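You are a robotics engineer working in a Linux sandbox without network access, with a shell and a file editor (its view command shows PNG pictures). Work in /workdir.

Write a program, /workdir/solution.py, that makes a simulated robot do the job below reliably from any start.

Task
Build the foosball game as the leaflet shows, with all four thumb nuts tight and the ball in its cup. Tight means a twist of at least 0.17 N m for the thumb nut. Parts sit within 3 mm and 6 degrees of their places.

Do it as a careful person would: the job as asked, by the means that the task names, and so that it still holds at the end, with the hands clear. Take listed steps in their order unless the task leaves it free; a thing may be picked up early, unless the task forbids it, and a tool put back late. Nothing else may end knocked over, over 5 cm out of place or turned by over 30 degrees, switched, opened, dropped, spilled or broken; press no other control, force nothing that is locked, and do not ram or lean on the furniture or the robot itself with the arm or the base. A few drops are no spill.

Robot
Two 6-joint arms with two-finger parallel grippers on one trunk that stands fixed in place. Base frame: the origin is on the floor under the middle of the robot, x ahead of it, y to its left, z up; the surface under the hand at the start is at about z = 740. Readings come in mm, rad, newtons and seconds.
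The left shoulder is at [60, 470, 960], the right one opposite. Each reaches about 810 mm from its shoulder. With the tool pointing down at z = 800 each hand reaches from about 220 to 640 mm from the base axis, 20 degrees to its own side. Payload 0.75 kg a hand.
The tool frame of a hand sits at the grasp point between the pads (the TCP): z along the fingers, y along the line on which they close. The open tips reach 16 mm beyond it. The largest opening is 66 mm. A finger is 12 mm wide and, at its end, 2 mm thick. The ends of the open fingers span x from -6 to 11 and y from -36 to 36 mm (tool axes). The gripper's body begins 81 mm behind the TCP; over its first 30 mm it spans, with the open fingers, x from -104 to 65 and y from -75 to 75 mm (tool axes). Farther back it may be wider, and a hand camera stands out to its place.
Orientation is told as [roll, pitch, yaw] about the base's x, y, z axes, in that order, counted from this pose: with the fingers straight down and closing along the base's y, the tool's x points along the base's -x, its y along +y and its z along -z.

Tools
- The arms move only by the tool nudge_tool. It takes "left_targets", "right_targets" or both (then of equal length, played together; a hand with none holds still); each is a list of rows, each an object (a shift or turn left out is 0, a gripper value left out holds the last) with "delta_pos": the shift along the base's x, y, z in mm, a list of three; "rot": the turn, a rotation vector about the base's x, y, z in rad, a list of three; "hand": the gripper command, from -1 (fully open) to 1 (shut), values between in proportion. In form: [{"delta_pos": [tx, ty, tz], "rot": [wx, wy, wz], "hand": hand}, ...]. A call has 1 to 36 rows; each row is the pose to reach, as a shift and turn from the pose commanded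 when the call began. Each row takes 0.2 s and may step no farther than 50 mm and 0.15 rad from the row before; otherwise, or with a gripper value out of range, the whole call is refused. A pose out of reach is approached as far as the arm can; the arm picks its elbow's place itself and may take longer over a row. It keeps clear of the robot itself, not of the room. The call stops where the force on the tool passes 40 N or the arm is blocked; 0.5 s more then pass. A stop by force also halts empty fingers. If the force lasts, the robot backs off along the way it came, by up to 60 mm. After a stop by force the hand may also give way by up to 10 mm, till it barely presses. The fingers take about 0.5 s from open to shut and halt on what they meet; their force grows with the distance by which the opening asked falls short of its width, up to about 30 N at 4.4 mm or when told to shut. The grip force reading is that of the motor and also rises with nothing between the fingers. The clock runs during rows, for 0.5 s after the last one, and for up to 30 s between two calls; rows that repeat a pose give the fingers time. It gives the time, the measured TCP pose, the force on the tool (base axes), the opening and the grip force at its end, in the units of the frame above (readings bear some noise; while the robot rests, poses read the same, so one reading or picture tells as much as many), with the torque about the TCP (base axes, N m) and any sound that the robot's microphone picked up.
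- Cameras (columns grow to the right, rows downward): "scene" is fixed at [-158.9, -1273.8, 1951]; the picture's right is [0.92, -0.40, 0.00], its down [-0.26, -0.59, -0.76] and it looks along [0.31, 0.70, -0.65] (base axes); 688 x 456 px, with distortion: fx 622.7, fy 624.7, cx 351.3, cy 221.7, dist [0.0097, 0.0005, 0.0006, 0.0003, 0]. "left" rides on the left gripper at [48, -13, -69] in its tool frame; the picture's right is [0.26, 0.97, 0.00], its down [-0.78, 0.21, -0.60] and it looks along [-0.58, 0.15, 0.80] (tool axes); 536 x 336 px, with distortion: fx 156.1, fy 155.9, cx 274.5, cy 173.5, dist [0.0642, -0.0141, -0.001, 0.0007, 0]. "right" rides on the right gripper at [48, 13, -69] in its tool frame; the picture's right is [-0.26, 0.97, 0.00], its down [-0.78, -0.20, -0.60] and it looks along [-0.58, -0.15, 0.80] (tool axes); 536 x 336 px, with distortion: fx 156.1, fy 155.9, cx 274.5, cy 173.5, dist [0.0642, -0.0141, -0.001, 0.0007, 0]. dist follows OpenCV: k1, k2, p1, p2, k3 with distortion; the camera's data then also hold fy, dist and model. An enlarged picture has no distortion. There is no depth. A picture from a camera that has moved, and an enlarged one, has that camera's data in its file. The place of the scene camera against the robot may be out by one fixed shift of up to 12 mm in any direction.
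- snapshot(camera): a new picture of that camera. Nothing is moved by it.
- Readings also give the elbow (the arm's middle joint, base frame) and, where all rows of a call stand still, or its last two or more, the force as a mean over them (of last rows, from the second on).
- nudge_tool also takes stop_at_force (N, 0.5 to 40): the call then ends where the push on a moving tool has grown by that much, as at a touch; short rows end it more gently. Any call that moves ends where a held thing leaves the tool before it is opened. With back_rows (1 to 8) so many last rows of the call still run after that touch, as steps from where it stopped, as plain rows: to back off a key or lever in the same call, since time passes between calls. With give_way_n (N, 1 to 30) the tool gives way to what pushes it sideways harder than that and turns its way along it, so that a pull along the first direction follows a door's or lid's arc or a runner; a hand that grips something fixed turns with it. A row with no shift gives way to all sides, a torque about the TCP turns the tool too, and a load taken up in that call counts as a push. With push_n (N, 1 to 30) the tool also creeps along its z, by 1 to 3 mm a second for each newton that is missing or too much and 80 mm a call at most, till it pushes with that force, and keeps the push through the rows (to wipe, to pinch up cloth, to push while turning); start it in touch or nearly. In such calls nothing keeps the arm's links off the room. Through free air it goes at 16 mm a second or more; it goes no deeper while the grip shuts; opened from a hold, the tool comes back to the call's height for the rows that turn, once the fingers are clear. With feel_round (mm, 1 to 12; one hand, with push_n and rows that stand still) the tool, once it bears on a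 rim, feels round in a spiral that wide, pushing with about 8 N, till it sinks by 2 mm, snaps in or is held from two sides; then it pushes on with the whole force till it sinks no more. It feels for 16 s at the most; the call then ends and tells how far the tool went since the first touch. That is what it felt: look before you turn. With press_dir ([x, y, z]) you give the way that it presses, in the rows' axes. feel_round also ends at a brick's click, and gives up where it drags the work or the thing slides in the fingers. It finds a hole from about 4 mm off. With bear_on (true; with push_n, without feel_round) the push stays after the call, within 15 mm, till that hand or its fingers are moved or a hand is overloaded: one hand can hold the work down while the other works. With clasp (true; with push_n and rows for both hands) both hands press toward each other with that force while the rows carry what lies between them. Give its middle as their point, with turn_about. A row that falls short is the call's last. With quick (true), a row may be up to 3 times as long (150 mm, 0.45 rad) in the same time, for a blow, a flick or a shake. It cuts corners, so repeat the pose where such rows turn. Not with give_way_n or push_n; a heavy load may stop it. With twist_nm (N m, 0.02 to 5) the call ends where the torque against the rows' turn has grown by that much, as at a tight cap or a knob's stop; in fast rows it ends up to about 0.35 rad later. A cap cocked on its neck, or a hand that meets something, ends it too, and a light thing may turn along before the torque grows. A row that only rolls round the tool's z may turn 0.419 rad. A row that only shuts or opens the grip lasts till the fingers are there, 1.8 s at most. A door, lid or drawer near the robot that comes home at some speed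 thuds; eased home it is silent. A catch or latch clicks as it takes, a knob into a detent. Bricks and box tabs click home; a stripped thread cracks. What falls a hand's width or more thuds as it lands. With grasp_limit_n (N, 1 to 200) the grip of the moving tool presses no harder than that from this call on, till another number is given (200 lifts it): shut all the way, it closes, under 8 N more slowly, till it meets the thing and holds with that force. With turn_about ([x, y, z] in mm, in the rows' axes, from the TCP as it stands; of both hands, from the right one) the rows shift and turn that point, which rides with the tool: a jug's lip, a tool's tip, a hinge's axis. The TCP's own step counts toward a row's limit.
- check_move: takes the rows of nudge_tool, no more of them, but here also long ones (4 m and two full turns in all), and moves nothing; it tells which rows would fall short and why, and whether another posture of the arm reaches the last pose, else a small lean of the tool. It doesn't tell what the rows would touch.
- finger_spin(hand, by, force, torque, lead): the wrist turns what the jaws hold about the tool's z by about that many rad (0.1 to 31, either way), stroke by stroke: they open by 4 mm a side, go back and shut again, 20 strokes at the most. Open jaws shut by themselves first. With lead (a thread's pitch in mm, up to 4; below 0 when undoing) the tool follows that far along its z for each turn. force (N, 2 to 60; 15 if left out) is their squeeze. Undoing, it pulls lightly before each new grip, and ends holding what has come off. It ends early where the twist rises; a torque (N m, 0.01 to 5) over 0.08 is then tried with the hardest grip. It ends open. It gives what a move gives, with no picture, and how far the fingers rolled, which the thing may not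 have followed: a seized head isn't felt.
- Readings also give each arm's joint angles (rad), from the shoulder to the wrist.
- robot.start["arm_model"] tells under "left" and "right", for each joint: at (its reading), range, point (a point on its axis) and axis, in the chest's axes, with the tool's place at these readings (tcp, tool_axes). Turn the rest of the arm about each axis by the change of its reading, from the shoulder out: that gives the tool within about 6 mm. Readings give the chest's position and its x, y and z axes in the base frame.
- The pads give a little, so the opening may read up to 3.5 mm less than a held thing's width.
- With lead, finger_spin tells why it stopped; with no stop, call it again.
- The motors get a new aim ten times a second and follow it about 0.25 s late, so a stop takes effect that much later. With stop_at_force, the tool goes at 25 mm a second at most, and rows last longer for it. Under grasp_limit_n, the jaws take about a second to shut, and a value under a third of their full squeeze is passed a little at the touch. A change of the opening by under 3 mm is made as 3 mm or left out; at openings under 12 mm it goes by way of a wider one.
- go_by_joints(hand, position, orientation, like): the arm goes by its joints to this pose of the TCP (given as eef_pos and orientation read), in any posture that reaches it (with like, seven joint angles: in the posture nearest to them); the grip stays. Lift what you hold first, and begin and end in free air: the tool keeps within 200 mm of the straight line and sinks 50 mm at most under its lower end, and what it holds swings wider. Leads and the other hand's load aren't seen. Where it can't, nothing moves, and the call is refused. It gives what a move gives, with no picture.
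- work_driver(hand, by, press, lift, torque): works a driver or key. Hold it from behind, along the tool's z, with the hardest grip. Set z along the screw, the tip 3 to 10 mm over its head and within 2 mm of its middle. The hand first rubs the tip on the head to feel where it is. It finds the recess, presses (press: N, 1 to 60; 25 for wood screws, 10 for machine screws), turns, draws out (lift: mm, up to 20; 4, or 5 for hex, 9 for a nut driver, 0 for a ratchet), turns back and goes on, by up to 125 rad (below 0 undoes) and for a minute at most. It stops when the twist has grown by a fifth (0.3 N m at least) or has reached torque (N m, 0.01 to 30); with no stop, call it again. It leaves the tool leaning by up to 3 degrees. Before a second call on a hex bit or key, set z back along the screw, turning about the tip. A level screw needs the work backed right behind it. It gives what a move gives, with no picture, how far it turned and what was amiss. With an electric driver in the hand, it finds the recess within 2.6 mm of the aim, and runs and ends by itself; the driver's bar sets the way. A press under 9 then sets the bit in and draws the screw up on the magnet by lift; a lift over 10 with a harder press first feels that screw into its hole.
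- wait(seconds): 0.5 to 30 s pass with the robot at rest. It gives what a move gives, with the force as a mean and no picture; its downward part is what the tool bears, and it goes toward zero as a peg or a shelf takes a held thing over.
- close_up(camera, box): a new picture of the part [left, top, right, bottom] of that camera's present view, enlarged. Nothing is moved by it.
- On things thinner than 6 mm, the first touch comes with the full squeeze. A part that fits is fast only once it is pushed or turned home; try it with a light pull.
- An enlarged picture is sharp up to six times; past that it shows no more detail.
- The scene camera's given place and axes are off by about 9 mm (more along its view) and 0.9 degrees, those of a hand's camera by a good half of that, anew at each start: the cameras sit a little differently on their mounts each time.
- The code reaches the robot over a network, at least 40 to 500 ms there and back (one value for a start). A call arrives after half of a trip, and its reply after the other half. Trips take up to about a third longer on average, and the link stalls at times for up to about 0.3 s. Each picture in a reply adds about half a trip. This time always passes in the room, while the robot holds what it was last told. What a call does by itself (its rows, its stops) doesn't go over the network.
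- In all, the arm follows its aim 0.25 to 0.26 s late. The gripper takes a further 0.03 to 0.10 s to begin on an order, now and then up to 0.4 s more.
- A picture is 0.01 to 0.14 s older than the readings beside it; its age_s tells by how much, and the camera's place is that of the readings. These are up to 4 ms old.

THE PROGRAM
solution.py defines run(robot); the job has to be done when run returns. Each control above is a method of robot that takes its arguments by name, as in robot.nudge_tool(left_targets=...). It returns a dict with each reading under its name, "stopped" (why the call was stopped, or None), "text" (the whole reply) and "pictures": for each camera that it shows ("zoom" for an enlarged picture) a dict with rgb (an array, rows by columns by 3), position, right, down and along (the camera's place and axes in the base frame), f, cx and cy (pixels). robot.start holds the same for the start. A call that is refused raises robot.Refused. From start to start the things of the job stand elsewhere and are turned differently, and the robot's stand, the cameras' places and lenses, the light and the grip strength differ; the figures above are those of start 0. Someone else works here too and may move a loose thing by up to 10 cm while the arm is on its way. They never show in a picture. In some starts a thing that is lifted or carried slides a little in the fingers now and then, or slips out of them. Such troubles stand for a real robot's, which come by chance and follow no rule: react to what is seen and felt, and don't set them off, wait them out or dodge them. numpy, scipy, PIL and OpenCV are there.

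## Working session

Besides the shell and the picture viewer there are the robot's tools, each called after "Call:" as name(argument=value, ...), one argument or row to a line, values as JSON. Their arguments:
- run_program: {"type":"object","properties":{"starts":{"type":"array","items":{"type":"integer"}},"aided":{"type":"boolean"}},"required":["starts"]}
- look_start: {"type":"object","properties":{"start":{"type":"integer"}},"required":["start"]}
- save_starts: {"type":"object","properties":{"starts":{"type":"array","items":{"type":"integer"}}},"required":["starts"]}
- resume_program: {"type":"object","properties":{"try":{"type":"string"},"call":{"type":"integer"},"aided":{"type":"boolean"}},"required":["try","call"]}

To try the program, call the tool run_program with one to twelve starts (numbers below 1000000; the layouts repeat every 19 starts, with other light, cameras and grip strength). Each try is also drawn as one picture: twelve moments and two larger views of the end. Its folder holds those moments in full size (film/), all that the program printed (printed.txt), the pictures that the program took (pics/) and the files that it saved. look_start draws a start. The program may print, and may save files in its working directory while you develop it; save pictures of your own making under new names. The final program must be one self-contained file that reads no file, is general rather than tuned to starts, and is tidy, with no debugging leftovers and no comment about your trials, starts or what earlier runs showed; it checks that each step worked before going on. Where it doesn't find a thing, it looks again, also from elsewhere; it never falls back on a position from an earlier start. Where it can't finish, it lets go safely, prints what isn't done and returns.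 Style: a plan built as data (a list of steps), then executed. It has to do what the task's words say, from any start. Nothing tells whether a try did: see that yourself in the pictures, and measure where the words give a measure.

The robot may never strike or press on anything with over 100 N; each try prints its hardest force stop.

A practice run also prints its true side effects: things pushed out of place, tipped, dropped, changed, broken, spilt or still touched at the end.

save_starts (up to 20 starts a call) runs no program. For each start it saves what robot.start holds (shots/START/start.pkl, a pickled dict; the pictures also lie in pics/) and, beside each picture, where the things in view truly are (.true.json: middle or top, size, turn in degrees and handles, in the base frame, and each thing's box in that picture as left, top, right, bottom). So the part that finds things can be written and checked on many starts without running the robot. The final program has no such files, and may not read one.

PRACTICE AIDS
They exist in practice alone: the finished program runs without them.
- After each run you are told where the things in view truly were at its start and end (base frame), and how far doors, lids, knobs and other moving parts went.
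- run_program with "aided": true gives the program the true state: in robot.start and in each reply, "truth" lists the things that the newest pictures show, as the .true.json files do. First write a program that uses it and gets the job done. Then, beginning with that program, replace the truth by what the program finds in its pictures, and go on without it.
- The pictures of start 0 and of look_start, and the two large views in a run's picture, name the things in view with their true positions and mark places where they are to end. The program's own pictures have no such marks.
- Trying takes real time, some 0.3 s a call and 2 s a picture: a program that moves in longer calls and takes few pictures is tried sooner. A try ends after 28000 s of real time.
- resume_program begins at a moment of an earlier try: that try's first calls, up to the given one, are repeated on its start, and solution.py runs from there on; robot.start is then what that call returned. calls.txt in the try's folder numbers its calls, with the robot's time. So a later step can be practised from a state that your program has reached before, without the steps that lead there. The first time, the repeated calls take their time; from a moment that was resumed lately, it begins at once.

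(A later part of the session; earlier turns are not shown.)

View /tmp/m.png

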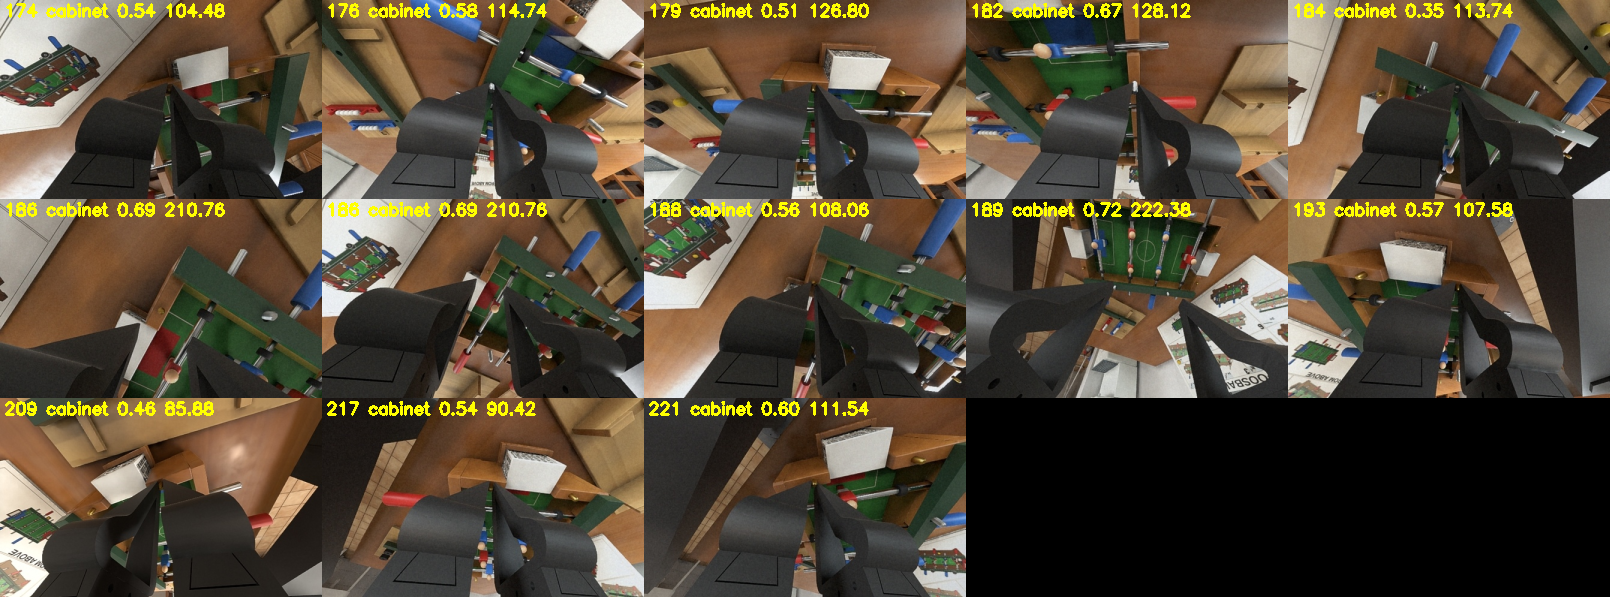

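```bash
cd /workdir && ls runs | tail -12 && wc -l src/*.py
```

```text
041_start4
041_start8
042_start1
042_start11
042_start13
042_start27
042_start29
042_start3
042_start5
042_start7
m12.pkl
m2.pkl
   131 src/a_geometry.py
   172 src/b_solids.py
   112 src/c_parts.py
   140 src/d_kinds.py
   247 src/e_vision.py
   232 src/f_finding.py
    63 src/g_kinematics.py
   269 src/h_arm.py
   106 src/i_calibration.py
   187 src/j_table.py
   178 src/k_legs.py
   158 src/l_station.py
   237 src/m_scout.py
   447 src/n_hands.py
   164 src/o_builder.py
  2843 total
```

```bash
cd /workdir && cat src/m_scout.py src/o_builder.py
```

```text
# ---------------------------------------------------------------- getting about and looking

PARKING = np.array([250.0, 520.0, 1020.0])
OVERVIEWS = ((500, 0), (500, 200), (500, -200), (620, 0), (380, 0))
TILES = (((-20, 0), (-20, 180), (-20, 330), (-20, 480)),
         ((-170, 130), (130, 130), (130, 360), (-170, 360), (-20, 630)))
ALL_LEVELS = (0, 14, 28, 55, 85)


def patch_at(point, half_x, half_y):
    return np.asarray(point, float) + block((-half_x, -half_y, 0), (half_x, half_y, 0))


def near_edge(views, table):
    """The table's edge toward the robot: the innermost long straight edge before all that stands on it."""
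    feet = np.vstack([thing.corners() for thing in [table.cabinet] + table.fixtures])
    ys = table.cabinet.pose[1, 3] + np.arange(-440, 441, 20)
    lines = grid(np.arange(STAND_FRONT - 30, 480, 3), np.arange(-0.14, 0.141, 0.014))
    lines = lines[(feet[:, 0] - lines[:, :1] - lines[:, 1:] * feet[:, 1]).min(1) > 14]
    if not len(lines):
        return feet[:, 0].min(), 0.0
    points = np.stack(np.broadcast_arrays(lines[:, :1] + lines[:, 1:] * ys, ys, TABLE), -1)
    steps, counts = 0.0, 6.0
    for view in views:
        before, after = (view.project(points + EX * side)[0] for side in (-6, 6))
        seen = view.shows(before) & view.shows(after)
        steps = steps + (np.tanh((view.sample(after) - view.sample(before)) / 0.3) * seen[..., None]).sum(1)
        counts = counts + seen.sum(1)
    scores = np.linalg.norm(steps, axis=1) / counts
    middles = lines @ (1, ys.mean())
    inner = middles[scores >= max(0.6 * scores.max(), min(0.25, scores.max()))].max()
    best = np.argmax(scores * (np.abs(middles - inner) < 14))
    record("edge", None, line=lines[best], score=scores[best], top=scores.max())
    return tuple(lines[best]) if scores[best] > 0.2 else (feet[:, 0].min(), 0.0)


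def mesh_of(view, place, side):
    """How much fine pattern a view shows on the wide face of a goal at x = 16 * side."""
    face = grid([15.0 * side], np.arange(-18, 18, 0.4), np.arange(12, 34, 0.4))
    shown = view.sample(view.project(apply(place, face))[0].reshape(90, -1, 2))[..., 2]
    return float(np.median(np.abs(cv2.GaussianBlur(shown, (0, 0), 1.0) - cv2.GaussianBlur(shown, (0, 0), 4.0))))


class Scout:
    """Moves the arms through free air, and keeps the list of what is on the table true by looking.

    Glare can spoil a thing's edges; `leniency` is how much weaker a match than usual is accepted.
    """

    def __init__(self, robot):
        self.arms = [Arm(robot, side) for side in ("left", "right")]
        self.table, self.parked = Table(flat_pose(*OVERVIEWS[0], TABLE)), set()
        self.leniency = 0.0

    def park(self, arm):
        if arm not in self.parked:
            arm.follow(route(arm, pose(PARKING * (1, arm.sign, 1), DOWN), self.table.relief()))
            self.parked.add(arm)

    def go(self, arm, goal, load=None, opening=None):
        """Brings a hand to a pose over all that stands about, once the other hand is out of the way."""
        self.park(self.arms[1 - self.arms.index(arm)])
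        self.parked.discard(arm)
        bulk = () if load is None else [apply(load.hold, load.thing.kind.bulk)]
        arm.follow(route(arm, goal, self.table.relief(load and load.thing), *bulk), opening)

    def face(self, points, distance, arms=None, directions=None, without=()):
        """Turns a camera on these points, from above unless directions are given; tells whose it is, or None."""
        target, relief, offers = points.mean(0), self.table.relief(), []
        for arm in arms or self.arms:
            outward = unit((target - arm.link.shoulder) * (1, 1, 0))
            slants = [outward * math.sin(angle * DEG) - EZ * math.cos(angle * DEG) for angle in range(0, 60, 11)]
            cost, tool = viewpoint(arm, points, distance, slants if directions is None else directions, relief,
                                   self.table.bodies(*without) if without else ())
            offers.append((cost + 0.17 * (arm in self.parked), arm, tool))
        _, arm, tool = min(offers, key=lambda offer: offer[0])
        if tool is None:
            return None
        self.go(arm, tool, opening=OPEN)
        return arm

    # The cabinet.

    def spot_cabinet(self):
        """Finds the cabinet without knowing where it is."""
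        for x, y in [self.table.cabinet.pose[:2, 3], *OVERVIEWS]:
            area = patch_at((x, y, TABLE + 30), 220, 220)
            arm = self.face(area, 400)
            if arm:
                view = arm.look(area)
                quality, place = find(built(tuple(self.table.seated)), [Colours(view)], [], (area.mean(0), 400), (0,))
                record("spot", view, [(CABINET, place)] * (place is not None), quality=quality)
                if quality > 0.42:
                    return self.table.move_cabinet(levelled(place, TABLE))
        raise Trouble("the cabinet is not to be seen")

    def sight_cabinet(self, arm, views, shift=3.0):
        """The cabinet's pose as this hand sees it; it may have moved by about `shift`."""
        table = self.table
        doubt = arm.doubt(table.cabinet.pose[:3, 3]) + spread((0, 0, shift / 2.5), (shift, shift, 0))
        found = fit(views, CABINET, table.cabinet.pose, doubt, table.bodies(table.cabinet))
        record("cabinet", views, [(CABINET, found.pose)], share=found.share, count=found.count)
        if found.share < 0.4 - 0.6 * self.leniency or found.count < 30:
            raise Trouble("the cabinet is not where it was")
        table.move_cabinet(levelled(found.pose, TABLE))
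        return found.pose

    def locate_cabinet(self):
        """Looks at the cabinet from above, and for it if it has been moved."""
        for shift in (8.0, 15.0):
            arm = self.face(self.table.cabinet.corners(), 290)
            try:
                if arm:
                    return self.sight_cabinet(arm, [arm.look(self.table.cabinet.corners(15))], shift)
            except Trouble:
                pass
            self.spot_cabinet()
        raise Trouble("the cabinet is not to be seen")

    def calibrate(self):
        for _ in range(3):
            self.spot_cabinet()
            calibration = Calibration(self.arms, self.table.cabinet.pose)
            for arm in sorted(self.arms, key=lambda a: a in self.parked):
                self.go(arm, calibration.stance(arm, *STANCES[0]))
                if not calibration.measure(arm):
                    break
            else:
                return self.table.move_cabinet(calibration.cabinet)
        raise Trouble("the cameras could not be calibrated")

    # The loose things.

    def survey(self, kinds):
        """Finds a loose thing of each of these kinds, and all that stands about."""
        table, views, wide, missing = self.table, [], [], list(kinds)
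        centre, found = table.cabinet.pose[:3, 3] + EZ * 5, []
        for tiles in TILES:
            for arm in sorted(self.arms, key=lambda a: a in self.parked):
                for x, y in tiles:
                    area = patch_at(centre + (x, arm.sign * y, 0), 260, 140)
                    if self.face(area, 430, [arm]):
                        views.append(arm.look(area))
                        record("tile", views[-1])
                        if y < 200:
                            wide.append(arm.look())
            if not table.fixtures:
                quality, place = find(LEAFLET, [Colours(view) for view in wide], [table.cabinet.body], (centre + EX * 300, 330))
                record("found", None, kind=LEAFLET.name, quality=quality, pose=place)
                table.fixtures = [Thing(LEAFLET, place)] if quality > 0.35 else []
            colours = [Colours(view, table.masks()) for view in views]
            for c, thing in itertools.product(colours, table.assembly + found):
                c.claim(*thing.body)
            for thing in find_all(missing, colours, table.bodies(*table.loose) + [t.body for t in found], (centre, 700)):
                found.append(thing)
                missing.remove(thing.kind)
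            table.loose = list(found)
            if not missing:
                break
        if not any(thing.kind in (RACK, TRAY) for thing in table.fixtures):
            self.find_boards(colours)
            table.edge = near_edge(wide, table)

    def find_boards(self, colours):
        """Finds the rack under the rods and the tray under the other parts."""
        table = self.table
        for kind in (RACK, TRAY):
            on_it = [t.middle for t in table.loose if (t.kind in RODS.values()) == (kind is RACK)]
            quality, place = find(kind, colours, table.bodies(), (np.median(on_it or [table.cabinet.middle], axis=0), 160))
            record("found", None, kind=kind.name, quality=quality, pose=place)
            table.fixtures += [Thing(kind, place)] if quality > 0.25 else []

    def refit(self, views, thing, doubt, weakest=0.0):
        """Fits a thing anew; tells whether the views show it well enough for that, even the worst of them."""
        found = fit(views, thing.kind.shape, thing.pose, doubt + thing.kind.sway(thing.pose), self.table.bodies(thing))
        record(thing.kind.name, views, [(thing.kind.shape, found.pose)], share=found.share, count=found.count, weakest=found.weakest)
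        if found.share < 0.44 - self.leniency or found.weakest < weakest - self.leniency or found.count < 12:
            return False
        thing.pose = found.pose
        return True

    def recognise(self, views, thing, radius, sure):
        """Fits a loose thing anew and, unless that is `sure`, looks for it within a radius; tells whether it shows."""
        table, kind, known, eye = self.table, thing.kind, self.table.bodies(thing), views[0].eye
        colours = [Colours(view, table.masks()) for view in views]
        for c, other in itertools.product(colours, table.assembly + table.loose):
            if other is not thing and other.kind.key == kind.key:
                c.claim(*other.body)
        quality, place = judge(kind, colours, thing.pose, loose_doubt(kind, thing.pose, 6, 5, eye), known)
        quality *= in_sight(colours, kind, place) > 0.7
        record("kept", views, [(kind.shape, place)], kind=kind, quality=quality)
        if quality < sure:
            quality, place = max((quality + 0.03, place), find(kind, colours, known, (thing.middle, radius), ALL_LEVELS),
                                 key=lambda offer: offer[0])
            record("refound", views, [(kind.shape, place)], kind=kind, quality=quality)
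        if quality < 0.57 - 0.6 * self.leniency:
            return False
        thing.pose = place
        thing.pose = shifted(place, (eye - thing.middle) * table.sunken(thing) / (eye[2] - thing.middle[2]))
        return True

    def inspect(self, thing):
        """Takes two near looks at a loose thing and its neighbours, and looks for it if it has been moved."""
        table, kind = self.table, thing.kind
        for margin in (35, 150):
            area = thing.corners(margin) * (1, 1, 0) + EZ * thing.middle[2]
            arm = self.face(area, np.clip(110 + 0.7 * kind.shape.reach + 1.3 * margin, 170, 360), without=[thing])
            if not arm:
                continue
            views = [arm.look(area)]
            self.go(arm, beside(arm, arm.tool, 45, table.relief()))
            views.append(arm.look(area))
            if self.recognise(views, thing, kind.shape.reach + margin, 0.8):
                for other in table.loose:
                    if other is not thing and all(view.shows(view.project(other.corners())[0], 0).all() for view in views):
                        self.recognise(views, other, other.kind.shape.reach + 10, 0.68)
                return self.orient_goal(thing) if kind is GOAL else None
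        table.loose.remove(thing)
        raise Trouble(f"the {kind.name} is not where it was")

    def orient_goal(self, goal):
        """From above a goal looks the same both ways round: its wide faces tell which one has the net."""
        meshes = {}
        for side in SIDES:
            face = apply(goal.pose, grid([16.0 * side], (-22, 22), (14, 46)))
            directions = [turn(EZ * aside * DEG) @ goal.pose[:3, :3] @ (-side * math.sin(angle * DEG), 0, -math.cos(angle * DEG))
                          for angle in (42, 32, 55) for aside in (0, -25, 25)]
            arm = self.face(face, 170, directions=directions, without=[goal])
            if arm:
                view = arm.look(goal.corners(12))
                self.refit([view], goal, loose_doubt(GOAL, goal.pose, 2, 2.5, view.eye))
                meshes[side] = mesh_of(view, goal.pose, side)
                record("mesh", view, [goal.body], side=side, mesh=meshes[side])
        if meshes.get(-1, 0.01) > meshes.get(1, 0.01):
            goal.pose = goal.pose @ spins(2)[1]


# ---------------------------------------------------------------- working through the plan

ATTEMPTS = 7


class Builder(Hands):
    """Carries out the steps of the plan, and starts a step afresh where something goes wrong."""

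    def __init__(self, robot):
        super().__init__(robot)
        self.done, self.failed_grasps = [], []
        self.tries, self.relay_costs = dict.fromkeys(PLAN, 0), dict.fromkeys(PLAN, RELAY_COST)

    @property
    def waiting(self):
        return [step for step in PLAN if step not in self.done]

    def margin(self, step):
        """The reach to spare that a step is planned with; it grows with each setback."""
        return float(np.clip(5 + 5 * self.tries[step], 10, 25))

    def needs(self):
        """What each waiting step still asks of the cabinet's station."""
        return {step: [Need.to_seat(step, self.arms, self.table, self.relay_costs[step], self.margin(step))
                       for _ in range(step not in self.table.seated)]
                + [Need.to_tighten(step, self.arms) for _ in range(step.screwed)] for step in self.waiting}

    def candidates(self, step):
        """The loose things that suit a step; one that lies in the cabinet has to go first."""
        return ([thing for thing in self.table.inside() if thing.kind is step.kind]
                or [thing for thing in self.table.loose if thing.kind is step.kind])

    def make_room(self, step):
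        """Once the score bars are on, no pin is left to draw the cabinet by: all that follows has to be in reach."""
        table, needs = self.table, self.needs()
        firm = needs.pop(step) + [Need.to_take(thing, self.arms, table) for thing in table.inside() if thing.kind is step.kind]
        later = sum(needs.values(), [])
        if step.kind in BARS.values() and len(needs) == 1:
            firm, later = firm + later, [Need.to_take(table.seated[rod], self.arms, table) for rod in SLIDING]
        self.station(firm, later)

    def next_step(self):
        """The step of the present stage that is easiest as the cabinet stands."""
        here, needs = station_of(self.table.cabinet.pose), self.needs()
        return min((step for step in needs if step.stage == self.waiting[0].stage),
                   key=lambda step: sum(need.cost(*here)[0] for need in needs[step]))

    def plan(self, step, thing, relays=True):
        return plan_leg(self.arms, self.table, thing, step, self.margin(step), self.failed_grasps, relays)

    def choose(self, step):
        """The leg for the handiest loose thing that suits a step, once the hand hovers before it."""
        things = self.candidates(step)
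        if len(things) > 1:
            things.sort(key=lambda thing: getattr(self.plan(step, thing, False), "cost", np.inf))
        for thing in things:
            self.inspect(thing)
            for again in (True, True, False):
                leg = self.plan(step, thing)
                if not leg or leg.cost > 3 * self.relay_costs[step] + 8 + 10 * (thing.pose[2, 2] < 0.8):
                    break
                record("leg", None, arm=leg.arm.side, cost=leg.cost, last=leg.last, start=leg.tool, end=leg.end @ leg.grasp)
                if self.hover(leg) or not again:
                    return leg
        self.relay_costs[step] += 5
        raise Trouble(f"no hand can bring a {step.kind.name} to its seat")

    def fetch(self, step):
        """Brings a thing to the step's seat, by way of other places where no single grasp will do."""
        table = self.table
        self.tries[step] += 1
        missing = [s.kind for s in self.waiting if s not in table.seated]
        if sum(thing.kind is step.kind for thing in table.loose) < min(missing.count(step.kind), 1 + (self.tries[step] in (2, 3))):
            self.survey(missing)
        for thing in self.candidates(step):
            if norm((thing.pose - table.cabinet.pose @ step.seat)[:2, 3]) < 12 and self.is_seated(step, thing):
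                return
        self.make_room(step)
        for _ in range(4):
            leg = self.choose(step)
            self.failed_grasps.append(leg.tool)
            self.take(leg)
            if leg.last:
                self.insert(step, leg.end)
                if not self.is_seated(step, leg.thing, leg.arm):
                    raise Trouble(f"the {step.kind.name} is not in its seat")
                return
            self.set_down(leg.end, leg.openings[1])
        raise Trouble(f"the {step.kind.name} does not get nearer to its seat")

    def carry_out(self, step):
        if step not in self.table.seated:
            self.fetch(step)
        if step.screwed:
            self.make_room(step)
            self.tighten(step)
        self.done.append(step)
        self.failed_grasps.clear()

    def free_hands(self):
        """Puts down what a hand still holds, opens the hands and lifts them clear."""
        load = self.load
        if load and load.held:
            arm, kind = load.arm, load.thing.kind
            arm.glide(arm.within_reach(shifted(arm.tool, EZ * 28)), 6)
            relief, middle = self.table.relief(load.thing), load.thing.middle[:2]
            rest = kind.settled(arm.tool @ load.hold)[0]
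            poses = np.vstack([pose(EZ * rise) @ leanings(kind, rest, False)[0] for rise in (0, 6)])
            places = spots(kind, rest, relief, self.table.cabinet.pose, lambda xy: np.linalg.norm(xy - middle, axis=1), 400)
            choices = [load.ends(spot @ poses, 0.5 * poses[:, 2, 3] + 0.04 * (spot[2, 3] - TABLE) + 4 * narrow, relief)
                       for spot, narrow in places]
            best = min(choices, key=lambda ends: ends.cost[0], default=None)
            if best and best.possible[0]:
                self.set_down(best.pose[0], best.opening[0])
        elif load:
            load.thing.pose = load.arm.tool @ load.hold
        for arm in self.arms:
            if arm not in self.parked:
                self.let_go(arm, min(arm.opening + 12, OPEN))

    def attempt(self, title, action, *arguments):
        """Tells whether the action worked within a few attempts."""
        for count in range(ATTEMPTS):
            self.leniency = min(0.04 * count, 0.12)
            try:
                if count:
                    self.free_hands()
                    self.locate_cabinet()
                action(*arguments)
                return True
            except Trouble as trouble:
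                print(f"{title}: {trouble}")
                record("trouble", None, text=str(trouble))
        return False

    def prepare(self):
        self.calibrate()
        self.survey([step.kind for step in PLAN])

    def withdraw(self):
        self.free_hands()
        for arm in self.arms:
            self.park(arm)

    def build(self):
        going = self.attempt("looking round", self.prepare)
        while going and self.waiting:
            record("checkpoint", None, builder=self)
            step = self.next_step()
            going = self.attempt(step.title, self.carry_out, step)
        for step in SLIDING * going:
            record("checkpoint", None, builder=self)
            if not self.attempt(step.title, self.centre, step):
                print(f"not done: centring the {step.title}")
        self.attempt("clearing the hands", self.withdraw)


def run(robot):
    builder = Builder(robot)
    builder.build()
    for step in builder.waiting:
        print(f"not done: {step.title}")
```

```bash
cd /workdir && cat src/n_hands.py
```

```text
# ---------------------------------------------------------------- taking, seating and screwing

HOVER = 45.0
STROKE, TIGHT, PRYING, NUT_FLATS = 2.8, 0.29, 0.235, 21.3


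class Load:
    """A thing in a hand; `hold` is its pose in the tool's frame."""

    def __init__(self, arm, thing, width):
        self.arm, self.thing, self.width = arm, thing, width
        self.hold, self.opening = inverse(arm.tool) @ thing.pose, OPEN

    @property
    def held(self):
        return -4.5 < self.arm.opening - self.width < 2.5 and self.arm.opening > 1.5

    def ends(self, poses, costs, relief):
        """The best of these poses for the thing as it sits in the fingers."""
        return Ends(self.arm, Grasps([inverse(self.hold)], [self.width], [0]), poses, costs, relief, steepest=55 * DEG)


class Belief:
    """How far a held thing may truly be from where it seems to be: shifts along its x and y, and a turn."""

    def __init__(self):
        self.errors = np.random.default_rng(0).standard_t(4, (2500, 3)) * (0.5, 0.5, 0.25 * DEG)
        self.weights = np.ones(len(self.errors))

    def chances(self, offsets, points):
        gaps = misses(offsets[:, None] + self.errors, points)
        return np.prod([0.5 - 0.5 * np.tanh((gap - point[4]) / 0.4) for gap, point in zip(gaps, points)], axis=0)

    def best(self, points):
        offsets = np.vstack([np.zeros(3), -self.errors[:300]])
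        return offsets[np.argmax(self.chances(offsets, points) @ self.weights - 2 * np.abs(offsets) @ (1, 1, 100))]

    def rule_out(self, offset, points):
        self.weights *= 1 - 0.85 * self.chances(offset[None], points)[0]
        self.weights /= self.weights.mean()


def round_about(point, size):
    """The corners of a flat box round a point."""
    return point + block((-size, -size, -0.3 * size), (size, size, 0.3 * size))


def offset_of(place):
    return np.r_[place[:2, 3], math.atan2(place[1, 0], place[0, 0])]


def misses(offsets, points):
    """By how much the points of a gate are off, in the directions that count, at these offsets."""
    x, y, yaw = np.moveaxis(offsets, -1, 0)
    return [np.hypot(along * (x - yaw * py), across * (y + yaw * px)) for px, py, along, across, _ in points]


def height_of(place, points):
    """How high the highest point of a gate is."""
    return apply(place, [(x, y, 0) for x, y, *_ in points])[:, 2].max()


class Hands(Scout):
    """The things that the hands can do."""

    def __init__(self, robot):
        super().__init__(robot)
        self.load = None

    def close_looks(self, arm, ahead, sizes):
        """A near view of what lies `ahead` of the fingers, and a wider one."""
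        return [arm.look(round_about(apply(arm.tool, EZ * ahead), size)) for size in sizes]

    def close_in(self, arm, tool, opening, slack):
        """Slides the open fingers to a pose along their length and shuts them."""
        way = tool[:3, 2]
        arm.grip(opening)
        arm.glide(shifted(tool, -way * 22), 12)
        for _ in range(3):
            arm.dip(shifted(tool, -way * 15), way)
            miss = apply(inverse(tool), apply(arm.tool, PAD)) - PAD + EZ * 15
            record("close in", None, miss=miss)
            if abs(miss[1]) < slack and abs(miss[0]) < 1.5:
                break
        arm.sink(15 - miss[2], way, 4)
        arm.grip(0)

    def let_go(self, arm, opening):
        arm.relax()
        arm.grip(opening)
        self.load = None
        arm.glide(arm.within_reach(arm.tool @ pose(-EZ * 32)), 8)

    # Taking.

    def hover(self, leg):
        """Looks at a thing from two places just before the grasp; tells whether it lies as the leg was planned for."""
        arm, thing, tool, relief = leg.arm, leg.thing, leg.tool, self.table.relief()
        before = roomiest(arm, [tool @ pose(-EZ * (HOVER + more)) for more in (0, 15, 30, 45)], relief)
        self.go(arm, beside(arm, before, 32, relief), opening=OPEN)
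        views = [arm.look(round_about(apply(tool, EZ * 10), 50))]
        self.go(arm, before)
        views += [arm.look(round_about(apply(tool, EZ * 10), size)) for size in (45, 160)[:1 + (thing.kind.shape.reach > 40)]]
        doubt = arm.doubt(thing.pose[:3, 3]) + loose_doubt(thing.kind, thing.pose, 5, 2.5, views[1].eye)
        if not self.refit(views, thing, doubt, 0.27):
            raise Trouble(f"the {thing.kind.name} is not as it was")
        return turns_from(thing.pose, leg.start) < 8 * DEG and norm((thing.pose - leg.start)[:3, 3]) < 7

    def take(self, leg):
        arm, thing = leg.arm, leg.thing
        self.close_in(arm, leg.tool, leg.openings[0], (leg.openings[0] - leg.width) / 6)
        thing.pose = thing.pose @ leg.taking
        self.load = Load(arm, thing, leg.width)
        record("shut", None, opening=arm.opening, miss=difference(arm.tool, thing.pose @ leg.grasp))
        if not self.load.held:
            raise Trouble(f"the fingers did not get the {thing.kind.name}")
        arm.glide(arm.within_reach(shifted(arm.tool, EZ * 28)), 6)
        self.sight_load(self.close_looks(arm, 12, (35, 160)), 3.0)

    def sight_load(self, views, slide):
        """Sees how the thing sits in the fingers; it may have slid by about `slide`."""
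        load = self.load
        thing, tool = load.thing, load.arm.tool
        thing.pose = tool @ load.hold
        turns = np.array([0.7, 2 if thing.kind.shape.reach > 30 else 0.7, 0.5])
        for size in (slide, 7.0):
            doubt = spread(turns * size, np.array([1, 0.4, 1]) * size, tool, apply(tool, PAD) - thing.pose[:3, 3])
            if load.held and self.refit(views, thing, doubt):
                load.hold = inverse(tool) @ thing.pose
                return
        raise Trouble(f"the {thing.kind.name} does not sit in the fingers as it should")

    # Putting down.

    def set_down(self, place, opening):
        """Puts the held thing down in a free spot."""
        load = self.load
        arm, local = load.arm, inverse(self.table.cabinet.pose) @ place
        self.go(arm, arm.within_reach(shifted(place, EZ * 22) @ inverse(load.hold)), load)
        if place[2, 3] > TABLE + WALL_TOP:
            place = self.sight_both(1.5) @ local
        else:
            self.sight_load(self.close_looks(arm, 12, (35, 160)), 1.5)
        arm.glide(shifted(place @ inverse(load.hold), EZ * 13), 8)
        arm.dip(shifted(place @ inverse(load.hold), EZ * 5))
        arm.sink((arm.tool @ load.hold)[2, 3] - place[2, 3] + 2.0)
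        load.thing.pose = load.thing.kind.settled(place)[1]
        self.let_go(arm, opening)

    def sight_both(self, slide=0.8):
        """The cabinet's pose and the held thing's, both from the same pictures."""
        arm = self.load.arm
        views = self.close_looks(arm, 16, (38, 160))
        self.sight_load(views, slide)
        return self.sight_cabinet(arm, views)

    def insert(self, step, end):
        """Brings the held thing over its seat, turned about like `end`, down through its gates, and lets it go."""
        load, table = self.load, self.table
        arm, kind = load.arm, load.thing.kind
        top = max([level for level, _ in kind.gates] + [3.0])
        for rise, freedom in ((20, math.pi), (10, 35 * DEG)):
            poses, costs = seatings(kind, table.cabinet.pose @ step.release)
            turns = turns_from(poses, end)
            ends = load.ends(poses, np.where(turns <= freedom, costs + turns, np.inf), table.relief(load.thing))
            if not ends.possible[0]:
                raise Trouble(f"the {kind.name} can't be seated as it is held")
            end, target = ends.pose[0], inverse(table.cabinet.pose) @ ends.pose[0]
            over = shifted(end, EZ * (top + rise)) @ inverse(load.hold)
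            self.go(arm, arm.within_reach(over), load) if rise == 20 else arm.glide(over, 6)
            cabinet = self.sight_both(2.0)
        seat, roll, belief = levelled(target), inverse(levelled(target)) @ target, Belief()
        if step.screwed:
            seat = shifted(seat, self.sight_error(cabinet, shifted(target, -EZ * step.above)))
            arm.glide(shifted(cabinet @ seat, EZ * (top + 10)) @ inverse(load.hold), 8)
            cabinet = self.sight_both()
        for level, points in kind.gates or [(0.0, [(0, 0, 1, 1, 1.5)])]:
            cabinet = self.pass_gate(cabinet, seat, roll, level, points, belief)
        self.lower(cabinet @ seat, -2.0 if kind.gates else 0.0)
        self.let_go(arm, ends.opening[0])

    def sight_error(self, cabinet, seat):
        """How far off the held nut appears, along the line of sight: it is set on the rail beside its seat to tell."""
        load = self.load
        arm = load.arm
        tool = max((cabinet @ shifted(seat, EX * 30 * side) @ inverse(load.hold) for side in SIDES), key=arm.room)
        arm.glide(shifted(tool, EZ * 19), 8)
        arm.dip(shifted(tool, EZ * 3))
        arm.sink(arm.tool[2, 3] - tool[2, 3] + 5)
        local = inverse(self.sight_both()) @ arm.tool
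        sight = local[:3, :3] @ (arm.mount[:3, 3] - apply(load.hold, NUT.shape.high * EZ))
        height = (local @ load.hold)[2, 3] - seat[2, 3]
        record("sounded", None, height=height)
        arm.glide(shifted(tool, EZ * 19), 8)
        return sight / sight[2] * np.clip(height, -2.5, 2.5)

    def lower(self, seat, height):
        """Sinks the held thing toward a height over its seat, as long as it follows."""
        arm = self.load.arm
        while True:
            left = (inverse(seat) @ arm.tool @ self.load.hold)[2, 3] - height
            if left < 0.3:
                return
            before = arm.tool[2, 3]
            arm.sink(min(left, 12), step=3)
            if left <= 12 or before - arm.tool[2, 3] < 6:
                return

    def pass_gate(self, cabinet, seat, roll, level, points, belief):
        """Tries the likeliest aims in turn until the held thing sinks below a gate's level."""
        load = self.load
        arm = load.arm

        def now():
            return inverse(cabinet @ seat) @ arm.tool @ load.hold

        self.lower(cabinet @ seat, level + 10)
        for _ in range(20):
            aim = belief.best(points)
            for _ in range(5):
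                arm.dip(cabinet @ seat @ flat_pose(*aim[:2], level + 2.5, aim[2]) @ roll @ inverse(load.hold))
                tried = offset_of(now())
                record("dip", None, aim=aim, tried=tried, height=now()[2, 3] - level)
                chance, best = belief.chances(np.array([tried, aim]), points) @ belief.weights
                if chance > 0.55 * best:
                    break
            if max(misses(tried - aim, points)) > 3.5:
                break
            if not level:
                return cabinet
            arm.sink(now()[2, 3] - level + 4.5)
            record("peck", None, height=now()[2, 3] - level, offset=offset_of(now()))
            cabinet = self.sight_both()
            record("seen", None, height=height_of(now(), points) - level, offset=offset_of(now()))
            if height_of(now(), points) < level - 1.6 and max(misses(offset_of(now()), points)) < 5:
                return cabinet
            belief.rule_out(tried, points)
        raise Trouble(f"the {load.thing.kind.name} would not go in")

    def is_seated(self, step, thing, arm=None):
        """Looks from two sides whether a thing sits where it should; first from where `arm` let it go."""
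        table, kind = self.table, thing.kind
        seat = table.cabinet.pose @ (step.release if step.screwed else step.seat)
        thing.pose = min(seat @ kind.twins, key=lambda twin: turns_from(twin, thing.pose))
        local = inverse(table.cabinet.pose) @ thing.pose
        ends = np.outer((-1, 1), EX * min(kind.shape.high[0], 80))
        slants = [thing.pose[:3, :3] @ (x, y, -1) for y in (-0.8, 0.8, -0.5, 0.5) for x in (0, -0.4, 0.4)]
        sightings = []
        for _ in range(2):
            if arm and not sightings:
                arm.grip(OPEN)
                views = self.close_looks(arm, 45, (45, 160))
            else:
                arm = self.face(apply(thing.pose, ends + kind.shape.high * EZ), 190, directions=slants, without=[thing])
                if not arm:
                    break
                views = [arm.look(thing.corners(25)), arm.look(table.cabinet.corners())]
            sightings.append((views, self.sight_cabinet(arm, views)))
            slants.sort(key=lambda slant: unit(slant) @ unit(thing.middle - views[0].eye))
        for views, cabinet in sightings:
            for view in views:
                view.pose = table.cabinet.pose @ inverse(cabinet) @ view.pose
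        thing.pose = wanted = table.cabinet.pose @ local
        shows = self.refit([view for views, _ in sightings for view in views], thing, spread(2, 2.5) + kind.sway(wanted))
        miss = (apply(thing.pose, ends) - apply(wanted, ends)) @ wanted[:3, :3]
        miss[:, 2] -= np.clip(miss[:, 2], -step.above * step.screwed, 0)
        record("seated", None, miss=miss.round(1).tolist())
        if not shows or (np.abs(miss) > kind.play).any():
            return False
        table.loose.remove(thing)
        table.seated[step] = thing
        return True

    # Screwing.

    def grip_nut(self, arm, step, nut):
        """Centres the open fingers round a nut on its stud and shuts them; tells its height over its seat."""
        views = self.close_looks(arm, arm.tool[2, 3] - nut.pose[2, 3] - 8, (30, 120))
        cabinet = self.sight_cabinet(arm, views)
        nut.pose = cabinet @ shifted(step.seat, EZ * (nut.pose[2, 3] - TABLE - RAIL_TOP))
        shows = self.refit(views, nut, spread(0.5, (0.7, 0.7, 1.2)))
        x, y, height = apply(inverse(cabinet @ step.seat), nut.pose[:3, 3])
        if not shows or math.hypot(x, y) > 2.5:
            self.table.loose.append(self.table.seated.pop(step))
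            raise Trouble("the nut is not on its stud")
        tool = pose(nut.pose[:3, 3] + EZ * NUT_GRIP, swing(arm.tool[:3, 2], -EZ) @ arm.tool[:3, :3])
        nut.pose = self.table.cabinet.pose @ shifted(step.seat, EZ * height)
        if arm.tool[2, 3] > tool[2, 3] + 10:
            arm.glide(shifted(tool, EZ * 8), 8, opening=38)
        for _ in range(3):
            if norm(arm.tool[:2, 3] - tool[:2, 3]) < 0.8 and abs(arm.tool[2, 3] - tool[2, 3]) < 1.2:
                break
            arm.dip(tool)
        arm.grip(0)
        record("nut", None, height=height, miss=difference(arm.tool, tool), opening=arm.opening)
        if not 18 < arm.opening < 26:
            raise Trouble("the fingers did not get the nut")
        return height

    def tighten(self, step):
        """Turns a nut down stroke by stroke, and then slowly until it takes the twist that counts as tight."""
        nut, bound = self.table.seated[step], False
        over = pose(nut.pose[:3, 3] + EZ * (NUT_GRIP + 24), DOWN)
        arm = max(self.arms, key=lambda a: min(a.link.longest - norm(a.link.wrist(over) - a.link.shoulder), 25) - 5 * (a in self.parked))
        over = over @ flat_pose(0, 0, 0, wrap(-STROKE - arm.reading_for(over)[5]))
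        self.go(arm, arm.within_reach(over), opening=OPEN)
        for _ in range(18):
            height = self.grip_nut(arm, step, nut)
            careful = bound or height < 1.7
            tight = careful and self.wring(arm)
            if not careful:
                bound = bool(arm.roll(STROKE - arm.read[5], 0.4, 0.9, twist_nm=0.14)["stopped"])
                record("stroke", None, stopped=bound, angle=arm.read[5], moment=arm.reply[f"{arm.side}_moment"])
            arm.relax()
            arm.grip(38)
            if tight or bound:
                arm.glide(arm.within_reach(pose(nut.pose[:3, 3] + EZ * (NUT_GRIP + 24), arm.tool[:3, :3])), 8)
            else:
                arm.sink(-5, step=5)
            if tight and height < 2.2:
                nut.pose = self.table.cabinet.pose @ step.seat
                return
            arm.roll(-STROKE - arm.read[5], 0.4)
        raise Trouble("the nut does not get tight")

    def wring(self, arm):
        """Turns a gripped nut step by step, in smaller ones while it binds; tells whether it got tight.

        With a weak grip the nut's corners pry the fingers open before the full twist shows.
        """
        twists, narrowest = [0.0, 0.0], arm.opening
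        while arm.read[5] < STROKE - 0.15 and len(twists) < 60 and arm.opening > NUT_FLATS - 0.7:
            angle = min(0.1 if max(twists[-6:]) > 0.15 else 0.35, STROKE - arm.read[5])
            twists.append(arm.roll(angle, 0.4)[f"{arm.side}_moment"][2])
            narrowest = min(narrowest, arm.opening)
            record("wring", None, twist=twists[-1], opening=arm.opening)
            if sorted(twists[-4:])[-2] > (PRYING if arm.opening > narrowest + 0.55 else TIGHT) or twists[-1] > 1.6 * TIGHT:
                return True
        return False

    # Centring.

    def sight_creep(self, step):
        """How far a seated rod has slid from the middle."""
        table, rod = self.table, self.table.seated[step]
        arm = self.face(rod.corners(), 240)
        if not arm:
            raise Trouble(f"no camera can be turned on the {step.title}")
        views = [arm.look(rod.corners(20)), arm.look(table.cabinet.corners())]
        cabinet = self.sight_cabinet(arm, views)
        for view in views:
            view.pose = table.cabinet.pose @ inverse(cabinet) @ view.pose
        rod.pose = seat = table.cabinet.pose @ step.seat
        if not self.refit(views, rod, spread(0.2, (5.5, 0.4, 0.4), seat)):
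            raise Trouble(f"the {step.title} does not show in its slots")
        record("creep", None, creep=apply(inverse(seat), rod.pose[:3, 3]))
        return apply(inverse(seat), rod.pose[:3, 3])[0]

    def slide(self, step, distance):
        """Takes hold of a seated rod and slides it along its slots."""
        table, rod = self.table, self.table.seated[step]
        picks = {arm: Ends(arm, grasps_of(rod.kind), rod.pose[None], 0.0, table.relief(rod), margin=8.0) for arm in self.arms}
        leg = min((Leg(arm, rod, pick, pick, True) for arm, pick in picks.items()), key=lambda leg: leg.cost)
        if not np.isfinite(leg.cost):
            raise Trouble(f"no hand reaches the {step.title}")
        arm, places = leg.arm, []
        self.hover(leg)
        self.close_in(arm, leg.tool, leg.openings[0], 1.0)
        for _ in range(12):
            seat = self.sight_cabinet(arm, self.close_looks(arm, 16, (160,))) @ step.seat
            places.append(apply(inverse(seat) @ arm.tool, PAD)[0])
            left = distance - (places[-1] - places[0])
            record("slid", None, left=left)
            if abs(left) < 0.8:
                break
            arm.sink(np.clip(0.7 * left, -2.5, 2.5), seat[:3, 0], 3)
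        self.let_go(arm, leg.openings[0])

    def centre(self, step):
        """Slides a rod back to the middle if it has crept along its slots."""
        for _ in range(3):
            creep = self.sight_creep(step)
            if abs(creep) < 1.7:
                return
            self.slide(step, -creep)
        if abs(self.sight_creep(step)) > 2.2:
            raise Trouble(f"the {step.title} can't be brought to the middle")

    # Towing.

    def grip_pin(self, pin, shift):
        """Takes hold of a stud or pin so that the hand can draw it by this shift."""
        table, choices = self.table, []
        top = table.cabinet.pose @ pose(PINS[pin])
        for arm in self.arms:
            _, tools, costs = Ends(arm, grasps_of(PIN), top @ PIN.twins, 0.0, table.relief()).all
            room = arm.room(pose(shift) @ tools)
            costs = costs + np.maximum(0, 1.5 - room / 12) + 0.3 * (arm in self.parked) + 0.4 * carried(tools, PAD[None])[:, 0, 2]
            choices += [(cost, arm, tool) for cost, tool in zip(costs, tools)]
        cost, arm, tool = min(choices, key=lambda choice: choice[0], default=(np.inf, None, None))
        if not np.isfinite(cost):
            raise Trouble("no hand can take hold of the cabinet")
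        local = inverse(table.cabinet.pose) @ tool
        self.go(arm, arm.within_reach(tool @ pose(-EZ * HOVER)), opening=30)
        cabinet = self.sight_cabinet(arm, self.close_looks(arm, HOVER + 16, (45, 160)), 5)
        self.close_in(arm, cabinet @ local, 17, 2.0)
        if arm.opening > 8:
            arm.grip(17)
            arm.dip(shifted(arm.tool, EZ * 2.5))
            arm.grip(0)
        record("pin", None, opening=arm.opening)
        if not 2.5 < arm.opening < 8:
            raise Trouble("the fingers did not get the pin")
        return arm

    def station(self, firm, later):
        """Draws the cabinet, pull by pull, to where the firm needs are met, and the later ones as far as can be."""
        table, arm, held, series = self.table, None, None, []
        for made in range(45):
            series = plan_tow(table, self.arms, firm, later, made, held, series)
            if not series:
                break
            pin, heading, steps = series.pop(0)
            series = [[pin, heading, steps - 2]] * (steps > 2) + series
            way = turn(EZ * heading * DEG) @ EX * TOW_STEP
            shift = way * min(steps, 2)
            if pin != held or arm.room(shifted(arm.tool, shift)) < 0:
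                if arm:
                    self.let_go(arm, 17)
                arm, held = self.grip_pin(pin, way * steps), pin
                level = arm.tool
            before = arm.tool[:3, 3]
            arm.haul(arm.within_reach(pose(np.r_[before[:2], level[2, 3]] + shift, level[:3, :3])))
            gone = arm.tool[:3, 3] - before
            centre, yaw = towed(*station_of(table.cabinet.pose), flat(PINS[pin]), flat(gone))
            table.move_cabinet(flat_pose(centre[0].real, centre[0].imag, TABLE, yaw[0]))
            record("pull", None, pin=pin, shift=shift, gone=gone, opening=arm.opening, to=table.cabinet.pose)
            if arm.opening > 2.5:
                self.sight_cabinet(arm, self.close_looks(arm, 30, (200,)), 6)
            else:
                self.let_go(arm, 17)
                self.locate_cabinet()
                arm = held = None
        if arm:
            self.let_go(arm, 17)
```

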